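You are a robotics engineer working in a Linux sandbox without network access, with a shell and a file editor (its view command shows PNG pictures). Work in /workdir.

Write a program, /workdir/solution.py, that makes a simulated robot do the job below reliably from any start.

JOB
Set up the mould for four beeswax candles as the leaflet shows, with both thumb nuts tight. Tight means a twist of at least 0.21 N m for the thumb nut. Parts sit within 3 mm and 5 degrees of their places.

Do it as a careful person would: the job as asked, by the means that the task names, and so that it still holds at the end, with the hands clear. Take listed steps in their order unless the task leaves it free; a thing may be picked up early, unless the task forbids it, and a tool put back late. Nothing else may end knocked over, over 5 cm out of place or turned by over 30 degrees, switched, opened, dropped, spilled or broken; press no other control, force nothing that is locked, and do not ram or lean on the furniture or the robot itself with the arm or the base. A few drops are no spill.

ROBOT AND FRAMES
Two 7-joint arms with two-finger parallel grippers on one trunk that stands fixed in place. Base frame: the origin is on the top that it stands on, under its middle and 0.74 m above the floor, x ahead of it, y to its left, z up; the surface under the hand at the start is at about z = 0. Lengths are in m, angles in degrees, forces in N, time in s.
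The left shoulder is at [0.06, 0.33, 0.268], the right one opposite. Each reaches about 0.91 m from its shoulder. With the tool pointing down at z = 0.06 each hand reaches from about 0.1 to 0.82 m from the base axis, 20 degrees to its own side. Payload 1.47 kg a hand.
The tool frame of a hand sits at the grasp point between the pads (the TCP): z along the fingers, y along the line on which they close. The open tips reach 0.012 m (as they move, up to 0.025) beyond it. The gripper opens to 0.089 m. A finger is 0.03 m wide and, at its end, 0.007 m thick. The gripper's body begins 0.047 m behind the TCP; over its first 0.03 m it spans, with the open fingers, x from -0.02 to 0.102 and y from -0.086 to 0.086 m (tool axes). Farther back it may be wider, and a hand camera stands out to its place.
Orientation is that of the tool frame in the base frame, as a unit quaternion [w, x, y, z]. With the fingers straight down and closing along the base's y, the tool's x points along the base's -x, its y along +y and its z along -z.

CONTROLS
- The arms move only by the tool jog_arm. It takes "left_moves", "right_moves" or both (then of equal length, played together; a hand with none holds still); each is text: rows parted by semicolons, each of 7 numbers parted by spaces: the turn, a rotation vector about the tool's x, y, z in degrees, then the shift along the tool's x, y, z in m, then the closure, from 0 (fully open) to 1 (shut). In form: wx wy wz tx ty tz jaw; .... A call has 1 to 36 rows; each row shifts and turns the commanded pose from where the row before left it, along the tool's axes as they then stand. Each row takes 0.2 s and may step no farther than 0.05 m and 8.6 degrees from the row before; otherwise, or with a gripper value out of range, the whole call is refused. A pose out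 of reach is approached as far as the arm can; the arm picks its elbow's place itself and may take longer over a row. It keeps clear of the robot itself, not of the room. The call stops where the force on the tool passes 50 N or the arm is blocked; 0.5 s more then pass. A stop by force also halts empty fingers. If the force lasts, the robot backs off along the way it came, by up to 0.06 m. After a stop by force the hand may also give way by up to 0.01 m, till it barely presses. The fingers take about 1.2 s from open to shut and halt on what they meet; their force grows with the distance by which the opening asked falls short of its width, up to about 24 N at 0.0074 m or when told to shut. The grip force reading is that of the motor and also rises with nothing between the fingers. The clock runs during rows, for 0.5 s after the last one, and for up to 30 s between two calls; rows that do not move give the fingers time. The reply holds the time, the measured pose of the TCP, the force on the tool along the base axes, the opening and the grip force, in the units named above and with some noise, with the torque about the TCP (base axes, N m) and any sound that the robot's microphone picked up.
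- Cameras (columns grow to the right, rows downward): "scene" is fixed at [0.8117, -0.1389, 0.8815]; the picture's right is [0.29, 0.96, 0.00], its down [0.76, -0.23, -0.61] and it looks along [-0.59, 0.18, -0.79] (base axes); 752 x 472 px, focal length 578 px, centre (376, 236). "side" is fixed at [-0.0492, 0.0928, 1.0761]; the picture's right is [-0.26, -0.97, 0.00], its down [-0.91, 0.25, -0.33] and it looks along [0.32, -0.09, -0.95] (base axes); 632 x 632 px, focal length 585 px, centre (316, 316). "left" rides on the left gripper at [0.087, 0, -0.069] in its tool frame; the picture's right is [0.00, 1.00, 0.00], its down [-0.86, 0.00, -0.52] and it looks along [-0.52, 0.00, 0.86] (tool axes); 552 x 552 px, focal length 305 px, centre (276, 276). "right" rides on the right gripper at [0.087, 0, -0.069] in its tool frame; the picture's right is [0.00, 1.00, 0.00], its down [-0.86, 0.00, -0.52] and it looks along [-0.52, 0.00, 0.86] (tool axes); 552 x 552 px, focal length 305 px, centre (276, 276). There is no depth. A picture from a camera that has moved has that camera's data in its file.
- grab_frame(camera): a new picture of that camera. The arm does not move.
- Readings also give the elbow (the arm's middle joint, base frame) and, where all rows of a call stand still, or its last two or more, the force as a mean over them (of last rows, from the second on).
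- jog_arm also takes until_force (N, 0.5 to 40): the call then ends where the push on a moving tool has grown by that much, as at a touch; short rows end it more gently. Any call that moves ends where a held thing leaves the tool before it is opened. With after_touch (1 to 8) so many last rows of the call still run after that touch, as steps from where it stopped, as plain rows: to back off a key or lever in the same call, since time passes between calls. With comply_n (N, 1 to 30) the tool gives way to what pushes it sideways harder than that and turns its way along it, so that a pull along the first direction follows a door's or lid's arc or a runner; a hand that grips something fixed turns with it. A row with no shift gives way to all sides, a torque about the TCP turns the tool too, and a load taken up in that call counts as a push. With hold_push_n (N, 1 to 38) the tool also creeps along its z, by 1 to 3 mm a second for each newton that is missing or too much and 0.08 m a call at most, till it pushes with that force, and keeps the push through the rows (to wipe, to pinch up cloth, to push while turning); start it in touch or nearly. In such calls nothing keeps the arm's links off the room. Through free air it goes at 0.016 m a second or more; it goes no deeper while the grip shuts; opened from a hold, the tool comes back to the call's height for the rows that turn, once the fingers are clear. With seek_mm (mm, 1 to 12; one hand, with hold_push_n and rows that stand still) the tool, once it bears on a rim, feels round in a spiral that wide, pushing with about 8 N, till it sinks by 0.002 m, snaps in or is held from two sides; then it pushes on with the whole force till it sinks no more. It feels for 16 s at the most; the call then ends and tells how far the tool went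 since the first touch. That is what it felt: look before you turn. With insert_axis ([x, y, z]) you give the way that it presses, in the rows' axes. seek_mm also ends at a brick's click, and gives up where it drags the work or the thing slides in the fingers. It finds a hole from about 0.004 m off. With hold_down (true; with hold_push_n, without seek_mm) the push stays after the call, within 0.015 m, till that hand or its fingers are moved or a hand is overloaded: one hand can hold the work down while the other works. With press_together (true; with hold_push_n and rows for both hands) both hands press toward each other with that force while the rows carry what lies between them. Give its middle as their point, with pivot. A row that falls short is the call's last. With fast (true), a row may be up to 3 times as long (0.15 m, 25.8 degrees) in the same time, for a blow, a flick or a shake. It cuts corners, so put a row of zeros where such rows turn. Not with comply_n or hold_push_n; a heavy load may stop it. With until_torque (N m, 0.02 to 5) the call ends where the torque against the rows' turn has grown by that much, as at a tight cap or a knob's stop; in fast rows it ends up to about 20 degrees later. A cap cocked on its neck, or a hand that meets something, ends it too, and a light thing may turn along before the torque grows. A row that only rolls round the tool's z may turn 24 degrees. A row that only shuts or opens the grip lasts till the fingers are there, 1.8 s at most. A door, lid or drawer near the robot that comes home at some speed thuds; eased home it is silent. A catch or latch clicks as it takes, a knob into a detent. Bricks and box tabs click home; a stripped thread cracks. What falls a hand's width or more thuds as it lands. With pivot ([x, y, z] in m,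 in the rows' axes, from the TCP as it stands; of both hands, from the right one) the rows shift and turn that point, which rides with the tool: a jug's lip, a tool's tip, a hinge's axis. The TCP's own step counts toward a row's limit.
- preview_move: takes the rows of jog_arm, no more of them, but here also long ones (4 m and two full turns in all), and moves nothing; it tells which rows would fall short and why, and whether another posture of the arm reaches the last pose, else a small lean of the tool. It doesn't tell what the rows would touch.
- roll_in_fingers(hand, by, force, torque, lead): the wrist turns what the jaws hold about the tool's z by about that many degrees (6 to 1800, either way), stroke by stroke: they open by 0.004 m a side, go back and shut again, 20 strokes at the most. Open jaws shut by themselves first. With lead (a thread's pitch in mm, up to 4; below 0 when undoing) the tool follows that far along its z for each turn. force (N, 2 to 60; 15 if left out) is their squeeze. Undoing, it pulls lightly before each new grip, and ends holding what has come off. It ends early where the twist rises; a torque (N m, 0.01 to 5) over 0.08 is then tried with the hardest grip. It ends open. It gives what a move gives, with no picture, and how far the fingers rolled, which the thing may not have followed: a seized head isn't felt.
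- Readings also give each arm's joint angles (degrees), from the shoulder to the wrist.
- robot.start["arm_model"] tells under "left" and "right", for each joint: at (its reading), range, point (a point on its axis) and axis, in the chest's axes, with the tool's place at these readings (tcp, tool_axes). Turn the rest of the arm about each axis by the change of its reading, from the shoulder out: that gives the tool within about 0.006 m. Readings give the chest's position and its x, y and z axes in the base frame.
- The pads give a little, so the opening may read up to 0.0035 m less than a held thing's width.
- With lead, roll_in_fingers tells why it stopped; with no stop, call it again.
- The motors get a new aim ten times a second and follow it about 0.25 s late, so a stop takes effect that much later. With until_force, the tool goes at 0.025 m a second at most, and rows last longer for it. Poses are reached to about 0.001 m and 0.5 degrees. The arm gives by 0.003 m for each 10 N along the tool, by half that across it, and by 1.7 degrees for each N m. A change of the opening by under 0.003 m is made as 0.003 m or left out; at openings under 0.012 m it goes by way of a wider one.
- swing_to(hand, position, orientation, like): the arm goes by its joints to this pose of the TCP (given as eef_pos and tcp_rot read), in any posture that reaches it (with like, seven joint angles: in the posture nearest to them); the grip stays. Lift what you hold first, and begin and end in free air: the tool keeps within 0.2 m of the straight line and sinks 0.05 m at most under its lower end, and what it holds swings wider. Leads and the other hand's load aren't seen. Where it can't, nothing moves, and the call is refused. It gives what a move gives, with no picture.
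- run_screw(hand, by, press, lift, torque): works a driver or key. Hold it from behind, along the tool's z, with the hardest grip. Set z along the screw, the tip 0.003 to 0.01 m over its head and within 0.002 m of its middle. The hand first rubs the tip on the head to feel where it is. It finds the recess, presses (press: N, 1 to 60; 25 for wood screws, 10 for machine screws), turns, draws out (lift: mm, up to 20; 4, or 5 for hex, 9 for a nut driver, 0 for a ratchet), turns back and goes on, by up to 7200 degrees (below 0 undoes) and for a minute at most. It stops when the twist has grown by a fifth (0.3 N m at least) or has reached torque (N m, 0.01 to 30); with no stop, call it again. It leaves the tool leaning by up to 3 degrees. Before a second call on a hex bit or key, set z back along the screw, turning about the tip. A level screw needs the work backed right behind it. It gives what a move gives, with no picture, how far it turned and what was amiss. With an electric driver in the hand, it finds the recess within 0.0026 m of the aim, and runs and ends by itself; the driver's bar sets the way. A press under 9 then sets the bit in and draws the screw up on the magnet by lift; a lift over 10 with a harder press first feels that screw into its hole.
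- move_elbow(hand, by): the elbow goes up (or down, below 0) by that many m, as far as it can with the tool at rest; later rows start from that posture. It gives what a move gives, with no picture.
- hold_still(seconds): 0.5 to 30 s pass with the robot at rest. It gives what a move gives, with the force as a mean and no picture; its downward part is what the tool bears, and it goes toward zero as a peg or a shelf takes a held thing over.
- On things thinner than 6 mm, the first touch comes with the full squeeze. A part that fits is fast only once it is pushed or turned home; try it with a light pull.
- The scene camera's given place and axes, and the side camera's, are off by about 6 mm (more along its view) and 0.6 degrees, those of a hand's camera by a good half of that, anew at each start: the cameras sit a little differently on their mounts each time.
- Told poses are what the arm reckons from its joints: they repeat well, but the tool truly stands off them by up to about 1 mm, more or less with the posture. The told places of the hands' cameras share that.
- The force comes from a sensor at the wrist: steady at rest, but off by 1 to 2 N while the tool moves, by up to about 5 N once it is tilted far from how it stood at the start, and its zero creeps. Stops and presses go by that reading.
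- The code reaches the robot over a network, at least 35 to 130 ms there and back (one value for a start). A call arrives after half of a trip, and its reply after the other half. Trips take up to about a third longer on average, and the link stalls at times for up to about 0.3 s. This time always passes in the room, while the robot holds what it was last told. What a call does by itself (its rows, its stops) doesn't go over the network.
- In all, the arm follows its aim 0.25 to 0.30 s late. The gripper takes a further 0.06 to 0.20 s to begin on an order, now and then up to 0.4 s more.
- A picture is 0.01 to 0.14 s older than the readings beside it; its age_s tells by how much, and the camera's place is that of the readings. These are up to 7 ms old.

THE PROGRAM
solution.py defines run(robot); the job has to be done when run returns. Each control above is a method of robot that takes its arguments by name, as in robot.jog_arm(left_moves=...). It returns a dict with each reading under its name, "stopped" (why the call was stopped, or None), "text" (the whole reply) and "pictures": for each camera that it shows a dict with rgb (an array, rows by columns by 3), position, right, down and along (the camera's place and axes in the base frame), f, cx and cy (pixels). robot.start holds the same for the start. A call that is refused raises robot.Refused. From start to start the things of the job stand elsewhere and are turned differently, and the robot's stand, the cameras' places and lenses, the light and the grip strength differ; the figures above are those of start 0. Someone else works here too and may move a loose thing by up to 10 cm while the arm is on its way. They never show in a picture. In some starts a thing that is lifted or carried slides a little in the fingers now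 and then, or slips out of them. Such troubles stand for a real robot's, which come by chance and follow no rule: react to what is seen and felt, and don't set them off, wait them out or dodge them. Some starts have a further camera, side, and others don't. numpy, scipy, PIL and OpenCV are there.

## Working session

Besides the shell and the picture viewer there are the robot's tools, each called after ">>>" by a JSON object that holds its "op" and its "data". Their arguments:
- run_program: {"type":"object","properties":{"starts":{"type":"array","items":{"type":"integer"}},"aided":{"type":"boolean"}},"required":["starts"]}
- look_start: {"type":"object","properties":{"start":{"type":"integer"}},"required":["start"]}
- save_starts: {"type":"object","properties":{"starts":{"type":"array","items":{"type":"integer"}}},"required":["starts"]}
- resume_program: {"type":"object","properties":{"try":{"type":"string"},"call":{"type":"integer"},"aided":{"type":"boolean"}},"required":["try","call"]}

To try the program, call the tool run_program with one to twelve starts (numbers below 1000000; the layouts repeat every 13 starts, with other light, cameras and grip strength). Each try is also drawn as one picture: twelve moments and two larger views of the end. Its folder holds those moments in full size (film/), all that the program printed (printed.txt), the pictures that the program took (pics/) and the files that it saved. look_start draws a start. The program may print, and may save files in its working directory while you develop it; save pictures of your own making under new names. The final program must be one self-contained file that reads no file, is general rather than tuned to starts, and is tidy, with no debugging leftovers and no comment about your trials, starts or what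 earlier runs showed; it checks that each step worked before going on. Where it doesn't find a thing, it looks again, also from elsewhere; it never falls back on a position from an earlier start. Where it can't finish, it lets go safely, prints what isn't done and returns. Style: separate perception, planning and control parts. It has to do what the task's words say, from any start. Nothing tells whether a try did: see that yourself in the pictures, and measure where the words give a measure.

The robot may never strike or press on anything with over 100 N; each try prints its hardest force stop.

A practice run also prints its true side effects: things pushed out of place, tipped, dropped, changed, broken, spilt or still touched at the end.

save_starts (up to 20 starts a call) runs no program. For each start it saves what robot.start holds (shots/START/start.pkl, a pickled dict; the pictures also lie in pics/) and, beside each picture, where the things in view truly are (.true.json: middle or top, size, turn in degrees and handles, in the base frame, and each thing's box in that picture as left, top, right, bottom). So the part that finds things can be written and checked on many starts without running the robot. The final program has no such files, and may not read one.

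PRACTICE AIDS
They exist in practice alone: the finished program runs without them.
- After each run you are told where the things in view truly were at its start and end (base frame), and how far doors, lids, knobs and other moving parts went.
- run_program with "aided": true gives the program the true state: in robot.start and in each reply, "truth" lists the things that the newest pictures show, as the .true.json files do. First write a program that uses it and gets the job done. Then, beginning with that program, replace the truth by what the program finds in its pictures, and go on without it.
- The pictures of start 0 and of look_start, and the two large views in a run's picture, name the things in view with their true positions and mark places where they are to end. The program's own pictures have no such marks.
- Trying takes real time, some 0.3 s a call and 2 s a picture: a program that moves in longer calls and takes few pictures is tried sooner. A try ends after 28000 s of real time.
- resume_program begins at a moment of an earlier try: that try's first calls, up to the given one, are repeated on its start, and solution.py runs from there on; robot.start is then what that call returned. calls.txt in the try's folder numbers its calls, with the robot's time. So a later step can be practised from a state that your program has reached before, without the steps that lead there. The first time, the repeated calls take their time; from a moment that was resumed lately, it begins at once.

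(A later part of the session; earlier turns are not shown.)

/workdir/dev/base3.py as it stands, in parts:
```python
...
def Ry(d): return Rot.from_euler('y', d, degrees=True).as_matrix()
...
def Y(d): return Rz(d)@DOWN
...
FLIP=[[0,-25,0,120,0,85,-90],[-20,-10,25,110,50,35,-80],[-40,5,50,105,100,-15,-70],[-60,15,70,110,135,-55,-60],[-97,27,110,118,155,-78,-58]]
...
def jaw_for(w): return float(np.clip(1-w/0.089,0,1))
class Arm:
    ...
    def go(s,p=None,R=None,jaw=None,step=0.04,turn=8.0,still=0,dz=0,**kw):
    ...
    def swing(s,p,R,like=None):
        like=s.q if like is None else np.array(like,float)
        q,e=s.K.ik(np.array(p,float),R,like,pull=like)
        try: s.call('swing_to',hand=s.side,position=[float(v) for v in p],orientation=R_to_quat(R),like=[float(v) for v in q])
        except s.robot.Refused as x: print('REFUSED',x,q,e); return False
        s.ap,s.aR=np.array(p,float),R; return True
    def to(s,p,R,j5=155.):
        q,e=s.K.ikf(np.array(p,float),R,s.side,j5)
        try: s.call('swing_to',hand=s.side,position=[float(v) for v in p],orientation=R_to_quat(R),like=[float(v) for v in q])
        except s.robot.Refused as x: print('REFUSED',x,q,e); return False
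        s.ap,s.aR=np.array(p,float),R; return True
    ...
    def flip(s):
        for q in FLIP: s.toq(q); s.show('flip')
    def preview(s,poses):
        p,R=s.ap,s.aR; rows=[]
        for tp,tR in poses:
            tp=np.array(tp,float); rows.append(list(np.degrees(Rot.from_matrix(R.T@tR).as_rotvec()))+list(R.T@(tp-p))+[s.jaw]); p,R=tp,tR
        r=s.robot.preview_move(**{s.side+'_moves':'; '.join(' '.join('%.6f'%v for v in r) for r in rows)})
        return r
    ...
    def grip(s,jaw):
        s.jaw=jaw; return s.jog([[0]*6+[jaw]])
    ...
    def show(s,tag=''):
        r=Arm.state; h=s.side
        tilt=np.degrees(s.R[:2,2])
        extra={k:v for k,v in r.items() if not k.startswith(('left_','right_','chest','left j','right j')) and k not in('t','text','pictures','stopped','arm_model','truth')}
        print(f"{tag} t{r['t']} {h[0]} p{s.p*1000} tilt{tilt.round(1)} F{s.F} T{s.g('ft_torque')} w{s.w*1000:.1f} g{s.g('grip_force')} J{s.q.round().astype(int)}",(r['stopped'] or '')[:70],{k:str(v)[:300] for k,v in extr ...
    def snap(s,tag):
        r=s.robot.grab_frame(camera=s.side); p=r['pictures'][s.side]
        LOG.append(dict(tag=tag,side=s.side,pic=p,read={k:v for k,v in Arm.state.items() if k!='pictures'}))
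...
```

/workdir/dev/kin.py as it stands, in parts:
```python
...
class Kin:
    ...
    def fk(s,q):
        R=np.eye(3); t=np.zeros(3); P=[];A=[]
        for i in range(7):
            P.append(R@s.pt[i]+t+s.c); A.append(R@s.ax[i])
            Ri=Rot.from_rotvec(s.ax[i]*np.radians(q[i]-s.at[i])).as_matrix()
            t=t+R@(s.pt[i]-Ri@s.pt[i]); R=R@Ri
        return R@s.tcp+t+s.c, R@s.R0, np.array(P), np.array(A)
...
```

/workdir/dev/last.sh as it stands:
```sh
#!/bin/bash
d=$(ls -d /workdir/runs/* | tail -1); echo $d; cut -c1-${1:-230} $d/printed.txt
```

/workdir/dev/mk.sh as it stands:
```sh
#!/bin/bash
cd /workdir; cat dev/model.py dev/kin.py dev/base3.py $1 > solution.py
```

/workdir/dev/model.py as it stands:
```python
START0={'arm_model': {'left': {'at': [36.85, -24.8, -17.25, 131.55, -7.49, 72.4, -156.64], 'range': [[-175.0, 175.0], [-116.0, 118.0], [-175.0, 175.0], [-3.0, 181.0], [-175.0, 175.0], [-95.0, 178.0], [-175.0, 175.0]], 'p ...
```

```bash
cd /workdir; sed -i 's/^FLIP=.*/FLIP=[[0,-25,0,120,0,85,-90],[-30,-12,35,110,50,35,-80],[-65,8,80,102,100,-15,-70],[-100,22,120,108,135,-60,-60],[-110,31,128,117,155,-84,-58]]/' dev/base3.py; python3 - <<'E'
import os; os.chdir('/workdir')
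exec(open('dev/model.py').read()); exec(open('dev/kin.py').read()); exec(open('dev/base3.py').read())
K=Kin(START0,'left')
for q in FLIP:
    p,R,P,A=K.fk(np.array(q,float)); print(q,p.round(2),'x',R[:,0].round(2),'z',R[:,2].round(2),'elbow',P[3].round(2),'wrist',P[5].round(2))
E
cat > dev/t8.py <<'E'
FOOT=np.array([0.2186,0.0237]); FY=-91.85
def fp(s,z): return np.r_[FOOT+s*np.array([np.cos(np.radians(FY)),np.sin(np.radians(FY))]),z]
def main(robot):
    L=Arm(robot,'left'); R=Arm(robot,'right')
    L.swing([0.35,0.3,0.33],Y(90),[0,-25,0,120,0,85,-90]); L.flip()
    R.swing([0.35,-0.45,0.35],Y(-90),[-20,-25,0,120,0,85,-100]); R.flip()
    T=[0.2067,-0.2891]
    if not R.to([*T,0.2],Y(165)): return
    R.show('over')
    R.go([*T,0.13],jaw=jaw_for(0.06),still=2); R.show('pre'); R.snap('tube_pre')
    R.go([*T,0.088],step=0.02); R.grip(1); R.show('grip')
    R.go(dz=0.135); R.show('lift'); s=0.072
    R.to(fp(s,0.223),Y(FY+180)); R.show('over'); R.go(fp(s,0.115),still=2); R.show('above'); R.snap('tube_above')
    R.go(fp(s,0.09),step=0.004,until_force=5); R.show('touch')
    R.grip(jaw_for(0.06)); R.go(dz=0.1,still=2); R.snap('tube_done')
    R.to([0.3,-0.4,0.3],Y(90)); R.show('park')
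    for T,yaw in (([0.205,0.365],-165),([0.22,0.266],180),([0.19,0.33],-165),([0.17,0.33],-165),([0.256,0.33],-90),([0.23,0.33],-90)):
        L.to([*T,0.15],Y(yaw)); L.show('hover')
        print(L.preview([([*T,0.035],Y(yaw)),([*T,0.2],Y(yaw))])['text'])
E
dev/mk.sh dev/t8.py
```

```text
[0, -25, 0, 120, 0, 85, -90] [0.41 0.33 0.36] x [ 0. -1. -0.] z [ 0.  0. -1.] elbow [-0.02  0.33  0.56] wrist [0.33 0.33 0.6 ]
[-30, -12, 35, 110, 50, 35, -80] [0.64 0.2  0.48] x [ 0.2  -0.63  0.75] z [ 0.71 -0.43 -0.56] elbow [0.06 0.29 0.56] wrist [0.41 0.27 0.58]
[-65, 8, 80, 102, 100, -15, -70] [0.7  0.33 0.46] x [0.27 0.55 0.79] z [ 0.95 -0.03 -0.3 ] elbow [0.13 0.35 0.56] wrist [0.47 0.26 0.55]
[-100, 22, 120, 108, 135, -60, -60] [0.49 0.39 0.35] x [-0.02  0.98  0.2 ] z [ 0.53  0.18 -0.83] elbow [0.09 0.42 0.55] wrist [0.42 0.3  0.59]
[-110, 31, 128, 117, 155, -84, -58] [0.32 0.38 0.32] x [-0.12  0.99  0.01] z [ 0.    0.02 -1.  ] elbow [0.06 0.46 0.54] wrist [0.39 0.34 0.57]
```

>>> {"op": "resume_program", "data": {"try": "008_start0", "call": 71}}

```text
start 0: the program ran to its end; ended at 85 s after 13 calls; force stops 0; side effects: none; picture: runs/009_start0/film.png
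truly, at the start (base frame, m): mould foot middle [0.219, 0.024, 0.063], turned -92.0 degrees; mould tube middle [0.214, -0.189, 0.048], turned -94.0 degrees; wick pin middle [0.365, -0.177, 0.065], turned -94.0 degrees; mould tube middle [0.207, -0.289, 0.048], turned -94.0 degrees; wick pin middle [0.362, -0.226, 0.065], turned -94.0 degrees; mould tube middle [0.294, -0.195, 0.048], turned -94.0 degrees; wick pin middle [0.357, -0.276, 0.065], turned -94.0 degrees; mould tube middle [0.287, -0.295, 0.048], turned -94.0 degrees; wick pin middle [0.354, -0.326, 0.065], turned -94.0 degrees; pouring pan middle [0.343, 0.335, 0.025], turned -82.0 degrees; wick bar middle [0.272, 0.324, 0.021], turned -82.0 degrees; thumb nut middle [0.205, 0.365, 0.015], turned -82.0 degrees; thumb nut middle [0.22, 0.266, 0.015], turned -82.0 degrees; mould pan board middle [0.284, 0.326, 0.008], turned -82.0 degrees; mould leaflet middle [0.579, 0.02, 0.133], turned -83.0 degrees; mould tube board middle [0.275, -0.244, 0.027], turned -94.0 degrees
truly, at the end (base frame, m): mould foot middle [0.219, 0.024, 0.063], turned -92.0 degrees; mould tube middle [0.221, 0.095, 0.056], turned -96.0 degrees; wick pin middle [0.365, -0.177, 0.065], turned -94.0 degrees; mould tube middle [0.207, -0.289, 0.048], turned -94.0 degrees; wick pin middle [0.362, -0.226, 0.065], turned -94.0 degrees; mould tube middle [0.22, 0.047, 0.056], turned -96.0 degrees; wick pin middle [0.357, -0.276, 0.065], turned -94.0 degrees; mould tube middle [0.218, -0.001, 0.056], turned -96.0 degrees; wick pin middle [0.354, -0.326, 0.065], turned -94.0 degrees; pouring pan middle [0.343, 0.335, 0.025], turned -82.0 degrees; wick bar middle [0.272, 0.324, 0.021], turned -82.0 degrees; thumb nut middle [0.205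, 0.365, 0.015], turned -82.0 degrees; thumb nut middle [0.22, 0.266, 0.015], turned -82.0 degrees; yellow t-shirt middle [0.287, -0.485, 0.033], its own corners (two of the hem, then the upper outer ends) [[0.29, -0.551, 0.002], [0.292, -0.495, 0.001], [0.385, -0.457, 0.001], [0.209, -0.543, 0.006]], the middle of its top edge [0.293, -0.403, 0.002], 20% lying open; mould pan board middle [0.284, 0.326, 0.008], turned -82.0 degrees; mould tube board middle [0.275, -0.244, 0.027], turned -94.0 degrees
flip t66.1 l p[407.1 330.2 355.5] tilt[-0.2  0. ] F[0.  0.1 0.2] T[-0.02 -0.01  0.  ] w60.1 g0.1 J[ -1 -25   0 120   0  85 -90]  
flip t67.9 l p[636.8 198.3 479.7] tilt[ 40.6 -24.8] F[0.3 0.3 0.1] T[-0.02  0.03 -0.04] w60.1 g0.0 J[-27 -12  32 110  49  35 -79]  
flip t69.6 l p[698.9 328.7 461.2] tilt[54.6 -2. ] F[ 0.2  0.4 -0.1] T[-0.01  0.   -0.06] w60.1 g0.1 J[-67   8  82 103  98 -15 -68]  
flip t72.2 l p[492.8 390.2 353.9] tilt[30.3  9.9] F[0.  0.7 0.1] T[-0.09  0.01 -0.06] w60.1 g0.0 J[-96  25 119 108 131 -62 -57]  
flip t73.4 l p[318.2 377.1 323.5] tilt[0.6 1. ] F[ 0.   0.5 -0.4] T[-0.07 -0.01  0.  ] w60.1 g0.2 J[-106   34  127  118  152  -86  -54]  
flip t77.5 r p[ 407.4 -330.9  356.7] tilt[0. 0.] F[ 0.2  0.5 -0.4] T[-0.08  0.02  0.  ] w88.8 g0.1 J[  1 -25  -1 120   0  85 -90]  
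flip t79.3 r p[ 636.6 -198.9  479.5] tilt[40.7 24.6] F[-1.2  1.3  1. ] T[-0.18  0.   -0.24] w88.8 g0.1 J[-27 -12  32 110  48  34 -79]  
flip t81.1 r p[ 698.5 -329.   461.5] tilt[54.7  1.8] F[-0.4  2.2  1.7] T[-0.12  0.22 -0.33] w88.8 g0.0 J[-64   6  78 102 101 -13 -70]  
flip t83.0 r p[ 492.5 -390.7  354.2] tilt[ 30.6 -10.3] F[0.5 0.3 0.2] T[-0.03  0.08 -0.05] w88.8 g0.0 J[-96  25 119 109 131 -62 -57]  
flip t85.0 r p[ 317.3 -377.4  323.2] tilt[ 0.4 -0.8] F[ 0.   0.  -0.3] T[-0.01  0.    0.01] w88.8 g0.1 J[-106   34  127  118  152  -86  -54]  
REFUSED it found no way there; nothing moved [-103.2108   44.9846  146.153   153.0378  155.      -68.6564 -103.9599] 5.234985727045931e-07
```

```bash
cd /workdir; tail -3 runs/009_start0/calls.txt; cat > dev/t9.py <<'E'
def main(robot):
    L=Arm(robot,'left'); R=Arm(robot,'right')
    for A,m in ((L,1),):
      for jaw in (0,0.55):
        A.grip(jaw)
        for z in (0.2,0.14):
          for yaw in (-170,-140,-90):
            A.to([0.33,0.33*m,z],Y(yaw*m)); 
            r=A.preview([([0.12,0.33*m,z],Y(yaw*m))]); print(jaw,z,yaw,r['text'][28:])
            if z<0.15:
                r=A.preview([([0.33,0.33*m,0.035],Y(yaw*m)),([0.12,0.33*m,0.035],Y(yaw*m))]); print(jaw,0.035,yaw,r['text'][28:])
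                r=A.preview([([0.33,0.33*m,0.088],Y(yaw*m)),([0.12,0.33*m,0.088],Y(yaw*m))]); print(jaw,0.088,yaw,r['text'][28:])
E
dev/mk.sh dev/t9.py
```

```text
81 81.1 s swing_to
82 83.0 s swing_to
83 85.0 s swing_to
```

>>> {"op": "resume_program", "data": {"try": "009_start0", "call": 83}}

```text
start 0: the program ran to its end; ended at 113 s after 38 calls; force stops 0; side effects: none; picture: runs/010_start0/film.png
truly, at the start (base frame, m): mould foot middle [0.219, 0.024, 0.063], turned -92.0 degrees; mould tube middle [0.214, -0.189, 0.048], turned -94.0 degrees; wick pin middle [0.365, -0.177, 0.065], turned -94.0 degrees; mould tube middle [0.207, -0.289, 0.048], turned -94.0 degrees; wick pin middle [0.362, -0.226, 0.065], turned -94.0 degrees; mould tube middle [0.294, -0.195, 0.048], turned -94.0 degrees; wick pin middle [0.357, -0.276, 0.065], turned -94.0 degrees; mould tube middle [0.287, -0.295, 0.048], turned -94.0 degrees; wick pin middle [0.354, -0.326, 0.065], turned -94.0 degrees; pouring pan middle [0.343, 0.335, 0.025], turned -82.0 degrees; wick bar middle [0.272, 0.324, 0.021], turned -82.0 degrees; thumb nut middle [0.205, 0.365, 0.015], turned -82.0 degrees; thumb nut middle [0.22, 0.266, 0.015], turned -82.0 degrees; mould pan board middle [0.284, 0.326, 0.008], turned -82.0 degrees; mould leaflet middle [0.579, 0.02, 0.133], turned -83.0 degrees; mould tube board middle [0.275, -0.244, 0.027], turned -94.0 degrees
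truly, at the end (base frame, m): mould foot middle [0.219, 0.024, 0.063], turned -92.0 degrees; mould tube middle [0.221, 0.095, 0.056], turned -96.0 degrees; wick pin middle [0.365, -0.177, 0.065], turned -94.0 degrees; mould tube middle [0.207, -0.289, 0.048], turned -94.0 degrees; wick pin middle [0.362, -0.226, 0.065], turned -94.0 degrees; mould tube middle [0.22, 0.047, 0.056], turned -96.0 degrees; wick pin middle [0.357, -0.276, 0.065], turned -94.0 degrees; mould tube middle [0.218, -0.001, 0.056], turned -96.0 degrees; wick pin middle [0.354, -0.326, 0.065], turned -94.0 degrees; pouring pan middle [0.343, 0.335, 0.025], turned -82.0 degrees; wick bar middle [0.272, 0.324, 0.021], turned -82.0 degrees; thumb nut middle [0.205, 0.365, 0.015], turned -82.0 degrees; thumb nut middle [0.22, 0.266, 0.015], turned -82.0 degrees; mould pan board middle [0.284, 0.326, 0.008], turned -82.0 degrees; checked napkin middle [0.277, 0.571, 0.025], its own corners [[0.246, 0.574, 0.001], [0.306, 0.498, 0.005], [0.352, 0.575, 0.039], [0.188, 0.604, 0.002]], 20% lying open; yellow t-shirt middle [0.287, -0.485, 0.033], its own corners (two of the hem, then the upper outer ends) [[0.29, -0.551, 0.002], [0.292, -0.495, 0.001], [0.385, -0.457, 0.001], [0.209, -0.543, 0.006]], the middle of its top edge [0.293, -0.403, 0.002], 20% lying open
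would meet the robot's body; short by 0.116 m and 0.0 degrees; no clear posture reaches the last pose from here)
0 0.088 -140 row 2 (row 2: the arm would meet the robot's body; short by 0.105 m and 0.0 degrees; no clear posture reaches the last pose from here)
0 0.14 -90 row 1 (row 1: the arm would meet the robot's body; short by 0.092 m and 0.0 degrees; no clear posture reaches the last pose from here)
0 0.035 -90 row 2 (row 2: the arm would meet the robot's body; short by 0.116 m and 0.0 degrees; no clear posture reaches the last pose from here)
0 0.088 -90 row 2 (row 2: the arm would meet the robot's body; short by 0.105 m and 0.0 degrees; no clear posture reaches the last pose from here)
0.55 0.2 -170 row 1 (row 1: the arm would meet the robot's body; short by 0.074 m and 0.0 degrees; no clear posture reaches the last pose from here)
0.55 0.2 -140 row 1 (row 1: the arm would meet the robot's body; short by 0.074 m and 0.0 degrees; no clear posture reaches the last pose from here)
0.55 0.2 -90 row 1 (row 1: the arm would meet the robot's body; short by 0.084 m and 0.0 degrees; no clear posture reaches the last pose from here)
0.55 0.14 -170 row 1 (row 1: the arm would meet the robot's body; short by 0.094 m and 0.0 degrees; no clear posture reaches the last pose from here)
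0.55 0.035 -170 row 2 (row 2: the arm would meet the robot's body; short by 0.105 m and 0.0 degrees; no clear posture reaches the last pose from here)
0.55 0.088 -170 row 2 (row 2: the arm would meet the robot's body; short by 0.105 m and 0.0 degrees; no clear posture reaches the last pose from here)
0.55 0.14 -140 row 1 (row 1: the arm would meet the robot's body; short by 0.084 m and 0.0 degrees; no clear posture reaches the last pose from here)
0.55 0.035 -140 row 2 (row 2: the arm would meet the robot's body; short by 0.116 m and 0.0 degrees; no clear posture reaches the last pose from here)
0.55 0.088 -140 row 2 (row 2: the arm would meet the robot's body; short by 0.105 m and 0.0 degrees; no clear posture reaches the last pose from here)
0.55 0.14 -90 row 1 (row 1: the arm would meet the robot's body; short by 0.092 m and 0.0 degrees; no clear posture reaches the last pose from here)
0.55 0.035 -90 row 2 (row 2: the arm would meet the robot's body; short by 0.116 m and 0.0 degrees; no clear posture reaches the last pose from here)
0.55 0.088 -90 row 2 (row 2: the arm would meet the robot's body; short by 0.105 m and 0.0 degrees; no clear posture reaches the last pose from here)
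```

```bash
cd /workdir; dev/last.sh 200 | head -12
```

```text
/workdir/runs/010_start0
0 0.2 -170 row 1 (row 1: the arm would meet the robot's body; short by 0.074 m and 0.0 degrees; no clear posture reaches the last pose from here)
0 0.2 -140 row 1 (row 1: the arm would meet the robot's body; short by 0.093 m and 0.0 degrees; no clear posture reaches the last pose from here)
0 0.2 -90 row 1 (row 1: the arm would meet the robot's body; short by 0.104 m and 0.0 degrees; no clear posture reaches the last pose from here)
0 0.14 -170 row 1 (row 1: the arm would meet the robot's body; short by 0.094 m and 0.0 degrees; no clear posture reaches the last pose from here)
0 0.035 -170 row 2 (row 2: the arm would meet the robot's body; short by 0.105 m and 0.0 degrees; no clear posture reaches the last pose from here)
0 0.088 -170 row 2 (row 2: the arm would meet the robot's body; short by 0.105 m and 0.0 degrees; no clear posture reaches the last pose from here)
0 0.14 -140 row 1 (row 1: the arm would meet the robot's body; short by 0.084 m and 0.0 degrees; no clear posture reaches the last pose from here)
0 0.035 -140 row 2 (row 2: the arm would meet the robot's body; short by 0.116 m and 0.0 degrees; no clear posture reaches the last pose from here)
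0 0.088 -140 row 2 (row 2: the arm would meet the robot's body; short by 0.105 m and 0.0 degrees; no clear posture reaches the last pose from here)
0 0.14 -90 row 1 (row 1: the arm would meet the robot's body; short by 0.092 m and 0.0 degrees; no clear posture reaches the last pose from here)
0 0.035 -90 row 2 (row 2: the arm would meet the robot's body; short by 0.116 m and 0.0 degrees; no clear posture reaches the last pose from here)
```

View /workdir/runs/010_start0/film.png

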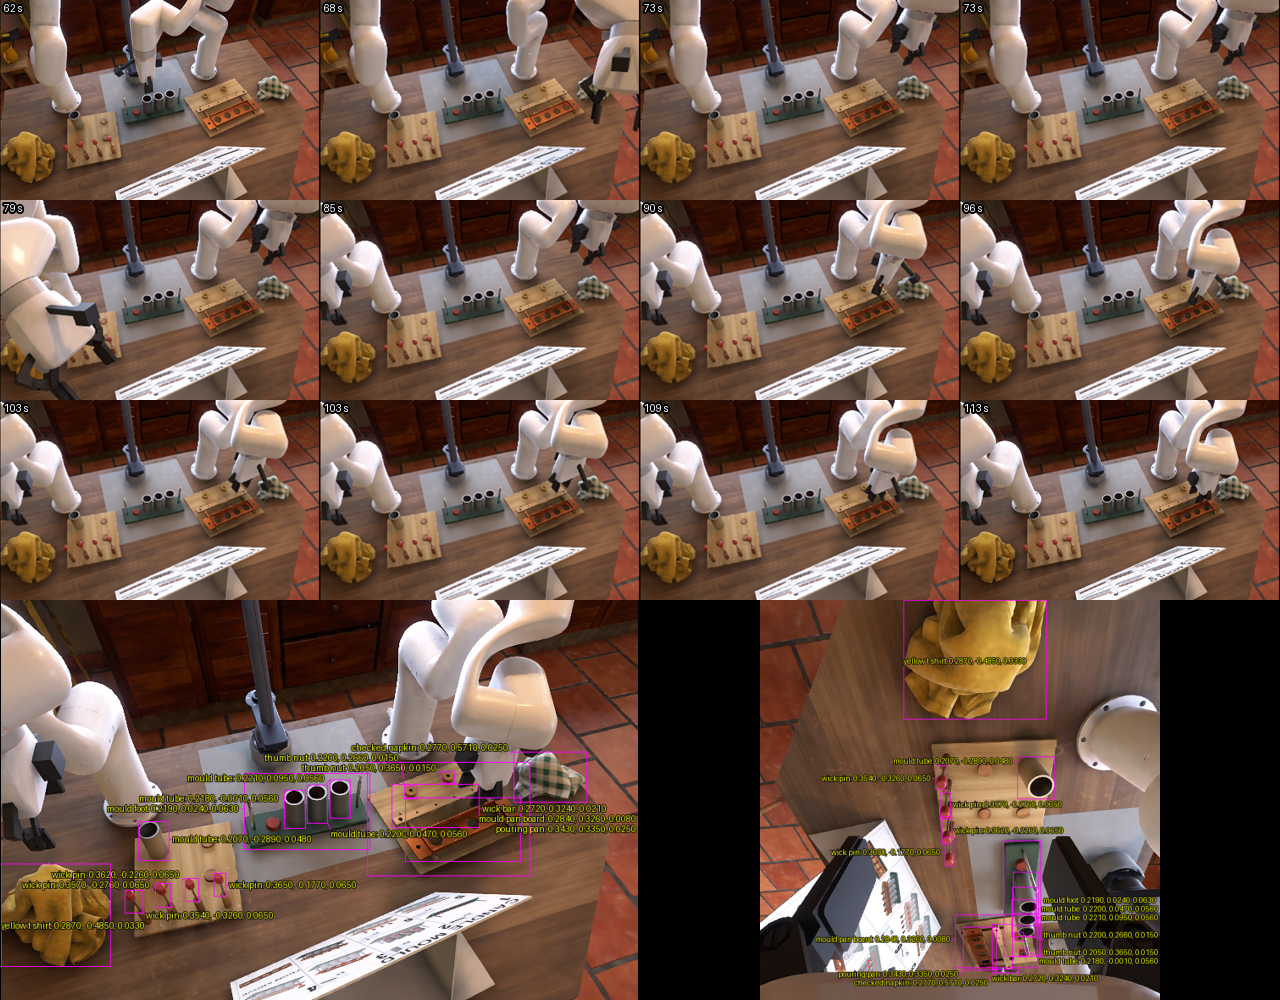

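```bash
cd /workdir; cat > dev/t10.py <<'E'
FOOT=np.array([0.2186,0.0237]); FY=-91.85
def fp(s,z): return np.r_[FOOT+s*np.array([np.cos(np.radians(FY)),np.sin(np.radians(FY))]),z]
def main(robot):
    L=Arm(robot,'left'); R=Arm(robot,'right')
    for lean in (0,6,10,14):
        L.to([0.33,0.33,0.14],Y(-170)@Ry(-lean))
        for z in (0.035,0.088,0.2):
            for x in np.arange(0.23,0.14,-0.005):
                r=L.preview([([0.25,0.33,z],L.aR),([x,0.33,z],L.aR)])
                if 'fall short' in r['text']: print(lean,z,round(x,3),r['text'][28:90]); break
    L.to([0.33,0.36,0.25],Y(-90))
    T=[0.2067,-0.2891]; RR=Y(180)@Ry(-10); off=-RR[:,2]*0.015
    if not R.to(np.r_[T,0.2]+off,RR): return
    R.show('over')
    R.go(np.r_[T,0.125]+off,jaw=jaw_for(0.06),still=2); R.show('pre'); R.snap('tube_pre')
    R.go(np.r_[T,0.077]+off,step=0.02); R.grip(1); R.show('grip')
    R.go(dz=0.135); R.show('lift'); s=0.072; R.snap('tube_held')
    RR=Y(FY+180)@Ry(-10); off=-RR[:,2]*0.015
    R.to(fp(s,0.212)+off,RR); R.show('over'); R.go(fp(s,0.104)+off,still=2); R.show('above'); R.snap('tube_above'); print(R.p-R.ap)
    R.go(fp(s,0.08)+off,step=0.004,until_force=5); R.show('touch')
    R.grip(jaw_for(0.06)); R.go(dz=0.1,still=2); R.snap('tube_done')
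    R.to([0.3,-0.36,0.3],Y(90)); R.show('park')
    P=[0.3432,0.3347]; PY=-81.7
    L.to([*P,0.15],Y(PY)); L.grip(jaw_for(0.075)); L.snap('pan_pre');  L.show('pre')
    L.go([*P,0.07],still=2); L.snap('pan_pre'); L.show('pre')
    L.go([*P,0.041],step=0.01); L.grip(1); L.show('grip'); L.snap('pan_grip')
    L.go(dz=0.16,still=2); L.show('lift'); L.snap('pan_held')
    L.to(fp(0,0.2),Y(FY)); L.go(fp(0,0.157),step=0.02,still=2); L.show('above'); L.snap('pan_above'); print(L.p-L.ap)
    L.go(fp(0,0.115),step=0.004,until_force=4); L.show('touch'); L.snap('pan_touch')
E
dev/mk.sh dev/t10.py
```

```text
(no output)
```

>>> {"op": "resume_program", "data": {"try": "009_start0", "call": 83}}

```text
start 0: the program ran to its end; ended at 100 s after 96 calls; force stops 0; side effects: none; picture: runs/011_start0/film.png
truly, at the start (base frame, m): mould foot middle [0.219, 0.024, 0.063], turned -92.0 degrees; mould tube middle [0.214, -0.189, 0.048], turned -94.0 degrees; wick pin middle [0.365, -0.177, 0.065], turned -94.0 degrees; mould tube middle [0.207, -0.289, 0.048], turned -94.0 degrees; wick pin middle [0.362, -0.226, 0.065], turned -94.0 degrees; mould tube middle [0.294, -0.195, 0.048], turned -94.0 degrees; wick pin middle [0.357, -0.276, 0.065], turned -94.0 degrees; mould tube middle [0.287, -0.295, 0.048], turned -94.0 degrees; wick pin middle [0.354, -0.326, 0.065], turned -94.0 degrees; pouring pan middle [0.343, 0.335, 0.025], turned -82.0 degrees; wick bar middle [0.272, 0.324, 0.021], turned -82.0 degrees; thumb nut middle [0.205, 0.365, 0.015], turned -82.0 degrees; thumb nut middle [0.22, 0.266, 0.015], turned -82.0 degrees; mould pan board middle [0.284, 0.326, 0.008], turned -82.0 degrees; mould leaflet middle [0.579, 0.02, 0.133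], turned -83.0 degrees; mould tube board middle [0.275, -0.244, 0.027], turned -94.0 degrees
truly, at the end (base frame, m): mould foot middle [0.219, 0.024, 0.063], turned -92.0 degrees; mould tube middle [0.221, 0.095, 0.056], turned -96.0 degrees; wick pin middle [0.365, -0.177, 0.065], turned -94.0 degrees; mould tube middle [0.207, -0.289, 0.048], turned -94.0 degrees; wick pin middle [0.362, -0.226, 0.065], turned -94.0 degrees; mould tube middle [0.22, 0.047, 0.056], turned -96.0 degrees; wick pin middle [0.357, -0.276, 0.065], turned -94.0 degrees; mould tube middle [0.218, -0.001, 0.056], turned -96.0 degrees; wick pin middle [0.354, -0.326, 0.065], turned -94.0 degrees; pouring pan middle [0.343, 0.335, 0.025], turned -82.0 degrees; wick bar middle [0.272, 0.324, 0.021], turned -82.0 degrees; thumb nut middle [0.205, 0.365, 0.015], turned -82.0 degrees; thumb nut middle [0.22, 0.266, 0.015], turned -82.0 degrees; mould pan board middle [0.284, 0.326, 0.008], turned -82.0 degrees; yellow t-shirt middle [0.287, -0.485, 0.033], its own corners (two of the hem, then the upper outer ends) [[0.29, -0.551, 0.002], [0.292, -0.495, 0.001], [0.385, -0.457, 0.001], [0.209, -0.543, 0.006]], the middle of its top edge [0.293, -0.403, 0.002], 20% lying open; checked napkin middle [0.277, 0.571, 0.025], its own corners [[0.246, 0.574, 0.001], [0.306, 0.498, 0.005], [0.352, 0.575, 0.039], [0.188, 0.604, 0.002]], 20% lying open
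0 0.035 0.225 row 2 (row 2: the arm would meet the robot's body; short by 0.
0 0.088 0.2 row 2 (row 2: the arm would meet the robot's body; short by 0.
0 0.2 0.205 row 2 (row 2: the arm would meet the robot's body; short by 0.
6 0.035 0.205 row 2 (row 2: the arm would meet the robot's body; short by 0.
6 0.088 0.2 row 2 (row 2: the arm would meet the robot's body; short by 0.
6 0.2 0.2 row 2 (row 2: the arm would meet the robot's body; short by 0.
10 0.035 0.19 row 2 (row 2: the arm would meet the robot's body; short by 0.
10 0.088 0.19 row 2 (row 2: the arm would meet the robot's body; short by 0.
10 0.2 0.2 row 2 (row 2: the arm would meet the robot's body; short by 0.
14 0.035 0.17 row 2 (row 2: the arm would meet the robot's body; short by 0.
14 0.088 0.185 row 2 (row 2: the arm would meet the robot's body; short by 0.
14 0.2 0.2 row 2 (row 2: the arm would meet the robot's body; short by 0.
REFUSED it found no way there; nothing moved [ -89.2261   46.2188  131.9944  146.2946  155.      -76.5271 -117.4539] 1.2100922684002576e-07
```

```bash
cd /workdir; dev/last.sh 220
```

```text
/workdir/runs/011_start0
0 0.035 0.225 row 2 (row 2: the arm would meet the robot's body; short by 0.
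0 0.088 0.2 row 2 (row 2: the arm would meet the robot's body; short by 0.
0 0.2 0.205 row 2 (row 2: the arm would meet the robot's body; short by 0.
6 0.035 0.205 row 2 (row 2: the arm would meet the robot's body; short by 0.
6 0.088 0.2 row 2 (row 2: the arm would meet the robot's body; short by 0.
6 0.2 0.2 row 2 (row 2: the arm would meet the robot's body; short by 0.
10 0.035 0.19 row 2 (row 2: the arm would meet the robot's body; short by 0.
10 0.088 0.19 row 2 (row 2: the arm would meet the robot's body; short by 0.
10 0.2 0.2 row 2 (row 2: the arm would meet the robot's body; short by 0.
14 0.035 0.17 row 2 (row 2: the arm would meet the robot's body; short by 0.
14 0.088 0.185 row 2 (row 2: the arm would meet the robot's body; short by 0.
14 0.2 0.2 row 2 (row 2: the arm would meet the robot's body; short by 0.
REFUSED it found no way there; nothing moved [ -89.2261   46.2188  131.9944  146.2946  155.      -76.5271 -117.4539] 1.2100922684002576e-07
```

```bash
cd /workdir; cat > dev/t10.py <<'E'
FOOT=np.array([0.2186,0.0237]); FY=-91.85
def fp(s,z): return np.r_[FOOT+s*np.array([np.cos(np.radians(FY)),np.sin(np.radians(FY))]),z]
def main(robot):
    L=Arm(robot,'left'); R=Arm(robot,'right')
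    T=[0.2067,-0.2891]; R.grip(jaw_for(0.06))
    if not R.to([0.27,-0.275,0.17],Y(180)): return
    R.show('over')
    for lean in (0,5,10):
        for yaw in (195,180,165,150,120):
            RR=Y(yaw)@Ry(-lean); off=-RR[:,2]*0.015
            print(lean,yaw,R.preview([(np.r_[T,0.115]+off,RR),(np.r_[T,0.077]+off,RR),(np.r_[T,0.1]+off,RR),([0.24,-0.28,0.22],RR)])['text'][:150])
    RR=Y(190); off=-RR[:,2]*0.015
    R.go(np.r_[T,0.115]+off,RR,still=2); R.show('pre'); R.snap('tube_pre')
    if np.linalg.norm(R.p[:2]-T)>0.002: return
    R.go(np.r_[T,0.075]+off,step=0.02); R.grip(1); R.show('grip')
    R.go(dz=0.03); R.go([0.24,-0.28,0.22]);R.show('lift'); s=0.072; R.snap('tube_held')
    RR=Y(FY+180); off=-RR[:,2]*0.015
    if not R.to(fp(s,0.212)+off,RR): return
    R.show('over'); R.go(fp(s,0.102)+off,still=2); R.show('above'); R.snap('tube_above'); print(R.p-R.ap)
    R.go(fp(s,0.078)+off,step=0.004,until_force=5); R.show('touch')
    R.grip(jaw_for(0.06)); R.go(dz=0.1,still=2); R.snap('tube_done')
    R.to([0.3,-0.36,0.3],Y(90)); R.show('park')
    P=[0.3432,0.3347]; PY=-81.7
    L.to([*P,0.15],Y(PY)); L.grip(jaw_for(0.075)); L.snap('pan_pre');  L.show('pre')
    L.go([*P,0.07],still=2); L.snap('pan_pre'); L.show('pre')
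    L.go([*P,0.038],step=0.01); L.grip(1); L.show('grip'); L.snap('pan_grip')
    L.go(dz=0.16,still=2); L.show('lift'); L.snap('pan_held')
    if not L.to(fp(0,0.2),Y(FY)): return
    L.go(fp(0,0.154),step=0.02,still=2); L.show('above'); L.snap('pan_above'); print(L.p-L.ap)
    L.go(fp(0,0.112),step=0.004,until_force=4); L.show('touch'); L.snap('pan_touch')
E
dev/mk.sh dev/t10.py
```

```text
(no output)
```

>>> {"op": "resume_program", "data": {"try": "009_start0", "call": 83}}

```text
start 0: the program ran to its end; ended at 127 s after 47 calls; force stops 0; side effects: cm pan is still touched; picture: runs/012_start0/film.png
truly, at the start (base frame, m): mould foot middle [0.219, 0.024, 0.063], turned -92.0 degrees; mould tube middle [0.214, -0.189, 0.048], turned -94.0 degrees; wick pin middle [0.365, -0.177, 0.065], turned -94.0 degrees; mould tube middle [0.207, -0.289, 0.048], turned -94.0 degrees; wick pin middle [0.362, -0.226, 0.065], turned -94.0 degrees; mould tube middle [0.294, -0.195, 0.048], turned -94.0 degrees; wick pin middle [0.357, -0.276, 0.065], turned -94.0 degrees; mould tube middle [0.287, -0.295, 0.048], turned -94.0 degrees; wick pin middle [0.354, -0.326, 0.065], turned -94.0 degrees; pouring pan middle [0.343, 0.335, 0.025], turned -82.0 degrees; wick bar middle [0.272, 0.324, 0.021], turned -82.0 degrees; thumb nut middle [0.205, 0.365, 0.015], turned -82.0 degrees; thumb nut middle [0.22, 0.266, 0.015], turned -82.0 degrees; mould pan board middle [0.284, 0.326, 0.008], turned -82.0 degrees; mould leaflet middle [0.579, 0.02, 0.133], turned -83.0 degrees; mould tube board middle [0.275, -0.244, 0.027], turned -94.0 degrees
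truly, at the end (base frame, m): mould foot middle [0.219, 0.024, 0.063], turned -92.0 degrees; mould tube middle [0.221, 0.095, 0.056], turned -96.0 degrees; wick pin middle [0.365, -0.177, 0.065], turned -94.0 degrees; mould tube middle [0.216, -0.048, 0.056], turned 164.0 degrees; wick pin middle [0.362, -0.226, 0.065], turned -94.0 degrees; mould tube middle [0.22, 0.047, 0.056], turned -96.0 degrees; wick pin middle [0.357, -0.276, 0.065], turned -94.0 degrees; mould tube middle [0.218, -0.001, 0.056], turned -96.0 degrees; wick pin middle [0.354, -0.326, 0.065], turned -94.0 degrees; pouring pan middle [0.219, 0.024, 0.105], turned -92.0 degrees; wick bar middle [0.272, 0.324, 0.021], turned -82.0 degrees; thumb nut middle [0.205, 0.365, 0.015], turned -82.0 degrees; thumb nut middle [0.22, 0.266, 0.015], turned -82.0 degrees; yellow t-shirt middle [0.287, -0.485, 0.033], its own corners (two of the hem, then the upper outer ends) [[0.29, -0.551, 0.002], [0.292, -0.495, 0.001], [0.385, -0.457, 0.001], [0.209, -0.543, 0.006]], the middle of its top edge [0.293, -0.403, 0.002], 20% lying open; mould tube board middle [0.275, -0.244, 0.027], turned -94.0 degrees; mould pan board middle [0.284, 0.326, 0.008], turned -82.0 degrees
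r p[ 269.8 -274.9  169.3] tilt[ 0.  -0.1] F[ 0.2  0.2 -0.3] T[-0.03  0.03  0.  ] w60.1 g0.0 J[ -99   28  130  145  154  -58 -130]  
0 195 every row is in reach
0 180 every row is in reach
0 165 every row is in reach
0 150 every row is in reach
0 120 every row is in reach
5 195 every row is in reach
5 180 every row is in reach
5 165 every row is in reach
5 150 every row is in reach
5 120 every row is in reach
10 195 every row is in reach
10 180 every row is in reach
10 165 every row is in reach
10 150 every row is in reach
10 120 every row is in reach
pre t91.9 r p[ 206.4 -288.9  129.4] tilt[ 0.1 -0.2] F[ 0.2 -0.1  0. ] T[0.02 0.02 0.  ] w60.1 g0.1 J[-114   33  146  160  157  -51 -138]  
grip t95.0 r p[ 206.7 -289.1   89.9] tilt[ 0.1 -0.2] F[0.  0.1 0.2] T[ 0.02 -0.02  0.01] w38.7 g23.4 J[-109   27  140  163  153  -42 -135]  
lift t97.2 r p[ 240.2 -279.8  220.4] tilt[ 0.1 -0.2] F[ 0.4  0.1 -1.4] T[-0.01  0.06  0.  ] w38.7 g23.6 J[-108   36  144  144  158  -68 -139]  
over t100.9 r p[216.4 -48.5 226.5] tilt[0. 0.] F[-0.2  0.  -0.9] T[ 0.01 -0.03  0.  ] w38.7 g23.0 J[-18  24  97 118 154 -68   2]  
above t102.6 r p[216.3 -48.2 116.5] tilt[0. 0.] F[ 0.3  0.  -0.7] T[-0.01  0.05  0.  ] w38.7 g23.4 J[ -3  27  79 128 146 -52  10]  
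[ 0.      0.0001 -0.0005]
touch t104.8 r p[216.2 -48.3  98. ] tilt[0. 0.] F[ 0.1 -0.5  0.3] T[0.01 0.04 0.02] w38.7 g23.3 J[  1  28  75 129 143 -50  12] stopped in row 6 (right hand): the force on the tool changed by as muc 
park t110.4 r p[ 300.  -359.9  299.7] tilt[-0.1 -0.1] F[ 0.   0.  -0.4] T[0.01 0.   0.  ] w60.1 g0.0 J[-106   38  131  125  152  -83  -55]  
pre t113.1 l p[343.5 334.7 149.7] tilt[0.1 0.1] F[0.  0.2 0.2] T[-0.04  0.    0.  ] w75.1 g0.0 J[-86  23 100 133 152 -54 -50]  
pre t114.6 l p[343.4 334.9  70. ] tilt[0.1 0.1] F[-0.2  0.3 -0.2] T[-0.04 -0.03  0.  ] w75.1 g0.1 J[-65  24  77 139 143 -42 -41]  
grip t118.0 l p[343.  334.6  37.6] tilt[-0.   0.2] F[-0.2  0.   0.7] T[0.09 0.02 0.04] w54.0 g24.3 J[-56  26  68 140 137 -38 -35]  
lift t120.0 l p[342.7 334.8 198.1] tilt[-0.   0.2] F[ 0.2  0.6 -2. ] T[-0.08  0.02 -0.01] w54.0 g23.6 J[-94  24 110 129 155 -62 -52]  
above t124.2 l p[218.8  24.2 153.8] tilt[0.1 0.2] F[-0.1  0.4 -1.8] T[-0.06 -0.02  0.  ] w54.0 g23.8 J[  2  26  76 120 150 -58   2]  
[ 0.0002  0.0005 -0.0002]
touch t127.3 l p[218.9  23.9 117.7] tilt[0.1 0.2] F[-0.3  0.4 -1.6] T[-0.06 -0.05  0.  ] w54.0 g23.8 J[  7  28  71 122 146 -53   6] stopped in row 11 (left hand): the force on the tool changed by as muc
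```

```bash
cd /workdir; dev/last.sh 220
```

```text
/workdir/runs/012_start0
over t88.8 r p[ 269.8 -274.9  169.3] tilt[ 0.  -0.1] F[ 0.2  0.2 -0.3] T[-0.03  0.03  0.  ] w60.1 g0.0 J[ -99   28  130  145  154  -58 -130]  
0 195 every row is in reach
0 180 every row is in reach
0 165 every row is in reach
0 150 every row is in reach
0 120 every row is in reach
5 195 every row is in reach
5 180 every row is in reach
5 165 every row is in reach
5 150 every row is in reach
5 120 every row is in reach
10 195 every row is in reach
10 180 every row is in reach
10 165 every row is in reach
10 150 every row is in reach
10 120 every row is in reach
pre t91.9 r p[ 206.4 -288.9  129.4] tilt[ 0.1 -0.2] F[ 0.2 -0.1  0. ] T[0.02 0.02 0.  ] w60.1 g0.1 J[-114   33  146  160  157  -51 -138]  
grip t95.0 r p[ 206.7 -289.1   89.9] tilt[ 0.1 -0.2] F[0.  0.1 0.2] T[ 0.02 -0.02  0.01] w38.7 g23.4 J[-109   27  140  163  153  -42 -135]  
lift t97.2 r p[ 240.2 -279.8  220.4] tilt[ 0.1 -0.2] F[ 0.4  0.1 -1.4] T[-0.01  0.06  0.  ] w38.7 g23.6 J[-108   36  144  144  158  -68 -139]  
over t100.9 r p[216.4 -48.5 226.5] tilt[0. 0.] F[-0.2  0.  -0.9] T[ 0.01 -0.03  0.  ] w38.7 g23.0 J[-18  24  97 118 154 -68   2]  
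above t102.6 r p[216.3 -48.2 116.5] tilt[0. 0.] F[ 0.3  0.  -0.7] T[-0.01  0.05  0.  ] w38.7 g23.4 J[ -3  27  79 128 146 -52  10]  
[ 0.      0.0001 -0.0005]
touch t104.8 r p[216.2 -48.3  98. ] tilt[0. 0.] F[ 0.1 -0.5  0.3] T[0.01 0.04 0.02] w38.7 g23.3 J[  1  28  75 129 143 -50  12] stopped in row 6 (right hand): the force on the tool changed by as muc 
park t110.4 r p[ 300.  -359.9  299.7] tilt[-0.1 -0.1] F[ 0.   0.  -0.4] T[0.01 0.   0.  ] w60.1 g0.0 J[-106   38  131  125  152  -83  -55]  
pre t113.1 l p[343.5 334.7 149.7] tilt[0.1 0.1] F[0.  0.2 0.2] T[-0.04  0.    0.  ] w75.1 g0.0 J[-86  23 100 133 152 -54 -50]  
pre t114.6 l p[343.4 334.9  70. ] tilt[0.1 0.1] F[-0.2  0.3 -0.2] T[-0.04 -0.03  0.  ] w75.1 g0.1 J[-65  24  77 139 143 -42 -41]  
grip t118.0 l p[343.  334.6  37.6] tilt[-0.   0.2] F[-0.2  0.   0.7] T[0.09 0.02 0.04] w54.0 g24.3 J[-56  26  68 140 137 -38 -35]  
lift t120.0 l p[342.7 334.8 198.1] tilt[-0.   0.2] F[ 0.2  0.6 -2. ] T[-0.08  0.02 -0.01] w54.0 g23.6 J[-94  24 110 129 155 -62 -52]  
above t124.2 l p[218.8  24.2 153.8] tilt[0.1 0.2] F[-0.1  0.4 -1.8] T[-0.06 -0.02  0.  ] w54.0 g23.8 J[  2  26  76 120 150 -58   2]  
[ 0.0002  0.0005 -0.0002]
touch t127.3 l p[218.9  23.9 117.7] tilt[0.1 0.2] F[-0.3  0.4 -1.6] T[-0.06 -0.05  0.  ] w54.0 g23.8 J[  7  28  71 122 146 -53   6] stopped in row 11 (left hand): the force on the tool changed by as muc 
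```

```bash
cd /workdir; tail -2 runs/012_start0/calls.txt; cat > dev/t11.py <<'E'
FOOT=np.array([0.2186,0.0237]); FY=-91.85
def fp(s,z): return np.r_[FOOT+s*np.array([np.cos(np.radians(FY)),np.sin(np.radians(FY))]),z]
def main(robot):
    L=Arm(robot,'left'); R=Arm(robot,'right')
    L.grip(jaw_for(0.07)); L.go(dz=0.1,still=2); L.snap('pan_done')
    L.to([0.27,0.33,0.17],Y(-170)); L.grip(jaw_for(0.045)); L.snap('nuts')
    T=[0.2048,0.3647]; RR=Y(-166)@Ry(-10); off=-RR[:,2]*0.0250
    L.go(np.r_[T,0.05]+off,RR,still=2); L.show('pre'); L.snap('nut_pre')
    r=robot.grab_frame(camera='left'); print([(t['name'],t['centre']) for t in r.get('truth',[]) if 'nut' in t['name']])
    L.go(np.r_[T,0.0125]+off,step=0.01); L.grip(1); L.show('grip'); L.snap('nut_grip')
    L.go(dz=0.03); L.go([0.27,0.33,0.17]); L.show('lift'); L.snap('nut_held')
    S=[0.35,0.12]; RR=Y(180)@Ry(-10); off=-RR[:,2]*0.0250
    L.to(np.r_[S,0.15]+off,RR); L.go(np.r_[S,0.02]+off); L.go(np.r_[S,0.0]+off,step=0.004,until_force=3); L.show('down')
    L.grip(jaw_for(0.045)); L.go(dz=0.04); L.go([*S,0.07],Y(180),still=2); L.snap('nut_pre2')
    L.go([*S,0.0305],step=0.01); L.grip(1); L.show('grip2'); L.snap('nut_grip2')
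    L.go(dz=0.17,still=2); L.snap('nut_held2')
    L.to(fp(-0.114,0.2),Y(-90)); L.go(fp(-0.114,0.165),still=2); L.show('above'); L.snap('nut_above')
    L.go(fp(-0.114,0.145),step=0.002,until_force=3); L.show('touch'); L.snap('nut_touch')
E
dev/mk.sh dev/t11.py
```

```text
129 127.3 s jog_arm
130 127.4 s grab_frame
```

>>> {"op": "resume_program", "data": {"try": "012_start0", "call": 130, "aided": true}}

```text
start 0: the program ran to its end; ended at 163 s after 32 calls; force stops 0; side effects: cm nut0 is still touched; picture: runs/013_start0/film.png
truly, at the start (base frame, m): mould foot middle [0.219, 0.024, 0.063], turned -92.0 degrees; mould tube middle [0.214, -0.189, 0.048], turned -94.0 degrees; wick pin middle [0.365, -0.177, 0.065], turned -94.0 degrees; mould tube middle [0.207, -0.289, 0.048], turned -94.0 degrees; wick pin middle [0.362, -0.226, 0.065], turned -94.0 degrees; mould tube middle [0.294, -0.195, 0.048], turned -94.0 degrees; wick pin middle [0.357, -0.276, 0.065], turned -94.0 degrees; mould tube middle [0.287, -0.295, 0.048], turned -94.0 degrees; wick pin middle [0.354, -0.326, 0.065], turned -94.0 degrees; pouring pan middle [0.343, 0.335, 0.025], turned -82.0 degrees; wick bar middle [0.272, 0.324, 0.021], turned -82.0 degrees; thumb nut middle [0.205, 0.365, 0.015], turned -82.0 degrees; thumb nut middle [0.22, 0.266, 0.015], turned -82.0 degrees; mould pan board middle [0.284, 0.326, 0.008], turned -82.0 degrees; mould leaflet middle [0.579, 0.02, 0.133], turned -83.0 degrees; mould tube board middle [0.275, -0.244, 0.027], turned -94.0 degrees
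truly, at the end (base frame, m): mould foot middle [0.219, 0.024, 0.063], turned -92.0 degrees; mould tube middle [0.221, 0.095, 0.056], turned -96.0 degrees; wick pin middle [0.365, -0.177, 0.065], turned -94.0 degrees; mould tube middle [0.216, -0.048, 0.056], turned 164.0 degrees; wick pin middle [0.362, -0.226, 0.065], turned -94.0 degrees; mould tube middle [0.22, 0.047, 0.056], turned -96.0 degrees; wick pin middle [0.357, -0.276, 0.065], turned -94.0 degrees; mould tube middle [0.218, -0.001, 0.056], turned -96.0 degrees; wick pin middle [0.354, -0.326, 0.065], turned -94.0 degrees; pouring pan middle [0.219, 0.024, 0.105], turned -92.0 degrees; wick bar middle [0.272, 0.324, 0.021], turned -82.0 degrees; thumb nut middle [0.222, 0.139, 0.133], turned -7.0 degrees; thumb nut middle [0.22, 0.266, 0.015], turned -82.0 degrees; mould pan board middle [0.284, 0.326, 0.008], turned -82.0 degrees; yellow t-shirt middle [0.287, -0.485, 0.033], its own corners (two of the hem, then the upper outer ends) [[0.29, -0.551, 0.002], [0.292, -0.495, 0.001], [0.385, -0.457, 0.001], [0.209, -0.543, 0.006]], the middle of its top edge [0.293, -0.403, 0.002], 20% lying open; mould tube board middle [0.275, -0.244, 0.027], turned -94.0 degrees
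pre t136.5 l p[208.5 366.3  74.8] tilt[-9.4 -2.7] F[ 0.2  0.3 -0.3] T[-0.05  0.03  0.01] w44.9 g0.1 J[-105   29  106  157  146  -47 -133]  
[('thumb nut', [0.205, 0.365, 0.015]), ('thumb nut', [0.22, 0.266, 0.015])]
grip t139.7 l p[208.8 366.1  37.4] tilt[-9.4 -2.7] F[0.5 0.2 0.2] T[-0.03  0.06  0.  ] w27.6 g24.0 J[ -91   25   90  158  143  -38 -132]  
lift t142.1 l p[270.1 329.7 170.1] tilt[-9.7 -2.5] F[ 0.3  0.1 -0.6] T[-0.03  0.04 -0.01] w27.6 g23.7 J[ -98   28  113  139  157  -64 -134]  
down t147.8 l p[355.1 120.3  29.4] tilt[-9.7 -0. ] F[-0.1  0.2  0.4] T[-0.02 -0.1   0.  ] w27.6 g23.9 J[  -8   46   56  113  141  -53 -111] stopped in row 5 (left hand): the force on the tool changed by as much 
grip2 t154.2 l p[350.  120.3  30.2] tilt[-0.2  0.1] F[-0.4  0.4  0.2] T[-0.08 -0.06 -0.01] w27.6 g24.0 J[  -6   36   56  123  135  -44 -101]  
above t160.6 l p[222.  138.3 165. ] tilt[-0.1 -0.2] F[-0.1  0.2 -0.6] T[-0.04 -0.02  0.  ] w27.6 g23.9 J[-50  27 117 139 152 -57  -4]  
touch t162.6 l p[222.1 138.5 156.2] tilt[-0.1 -0.1] F[-0.3  0.3  0.7] T[-0.04 -0.03  0.  ] w27.6 g23.7 J[-49  26 115 140 151 -56  -4] stopped in row 7 (left hand): the force on the tool changed by as much
```

```bash
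cd /workdir; ls runs/013_start0/pics | head -30; tail -2 runs/013_start0/calls.txt; cat dev/mont.py; python3 dev/mont.py v/a.png 4 0.62 $(ls runs/013_start0/pics/*left.png | tail -12)
```

```text
154_left.json
154_left.png
158_left.json
158_left.png
161_left.json
161_left.png
163_left.json
163_left.png
164_left.json
164_left.png
168_left.json
168_left.png
171_left.json
171_left.png
179_left.json
179_left.png
183_left.json
183_left.png
185_left.json
185_left.png
188_left.json
188_left.png
191_left.json
191_left.png
161 162.6 s jog_arm
162 162.7 s grab_frame
import sys,cv2,numpy as np
# mont.py out cols scale [rot] files...
out=sys.argv[1]; cols=int(sys.argv[2]); sc=float(sys.argv[3]); fs=sys.argv[4:]
rot=False
if fs[0]=='rot': rot=True; fs=fs[1:]
ims=[]
for f in fs:
    im=cv2.imread(f)
    if rot: im=im[::-1,::-1].copy()
    im=cv2.resize(im,None,fx=sc,fy=sc,interpolation=cv2.INTER_CUBIC if sc>1 else cv2.INTER_AREA)
    cv2.putText(im,f.split('/')[-1] if 'shots' not in f else f.split('/')[1]+' '+f.split('/')[-1],(3,14),0,0.5,(0,255,255),1)
    ims.append(im)
h=max(i.shape[0] for i in ims); w=max(i.shape[1] for i in ims)
rows=(len(ims)+cols-1)//cols
M=np.zeros((rows*h,cols*w,3),np.uint8)
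for k,i in enumerate(ims): M[k//cols*h:k//cols*h+i.shape[0],k%cols*w:k%cols*w+i.shape[1]]=i
cv2.imwrite(out,M)
```

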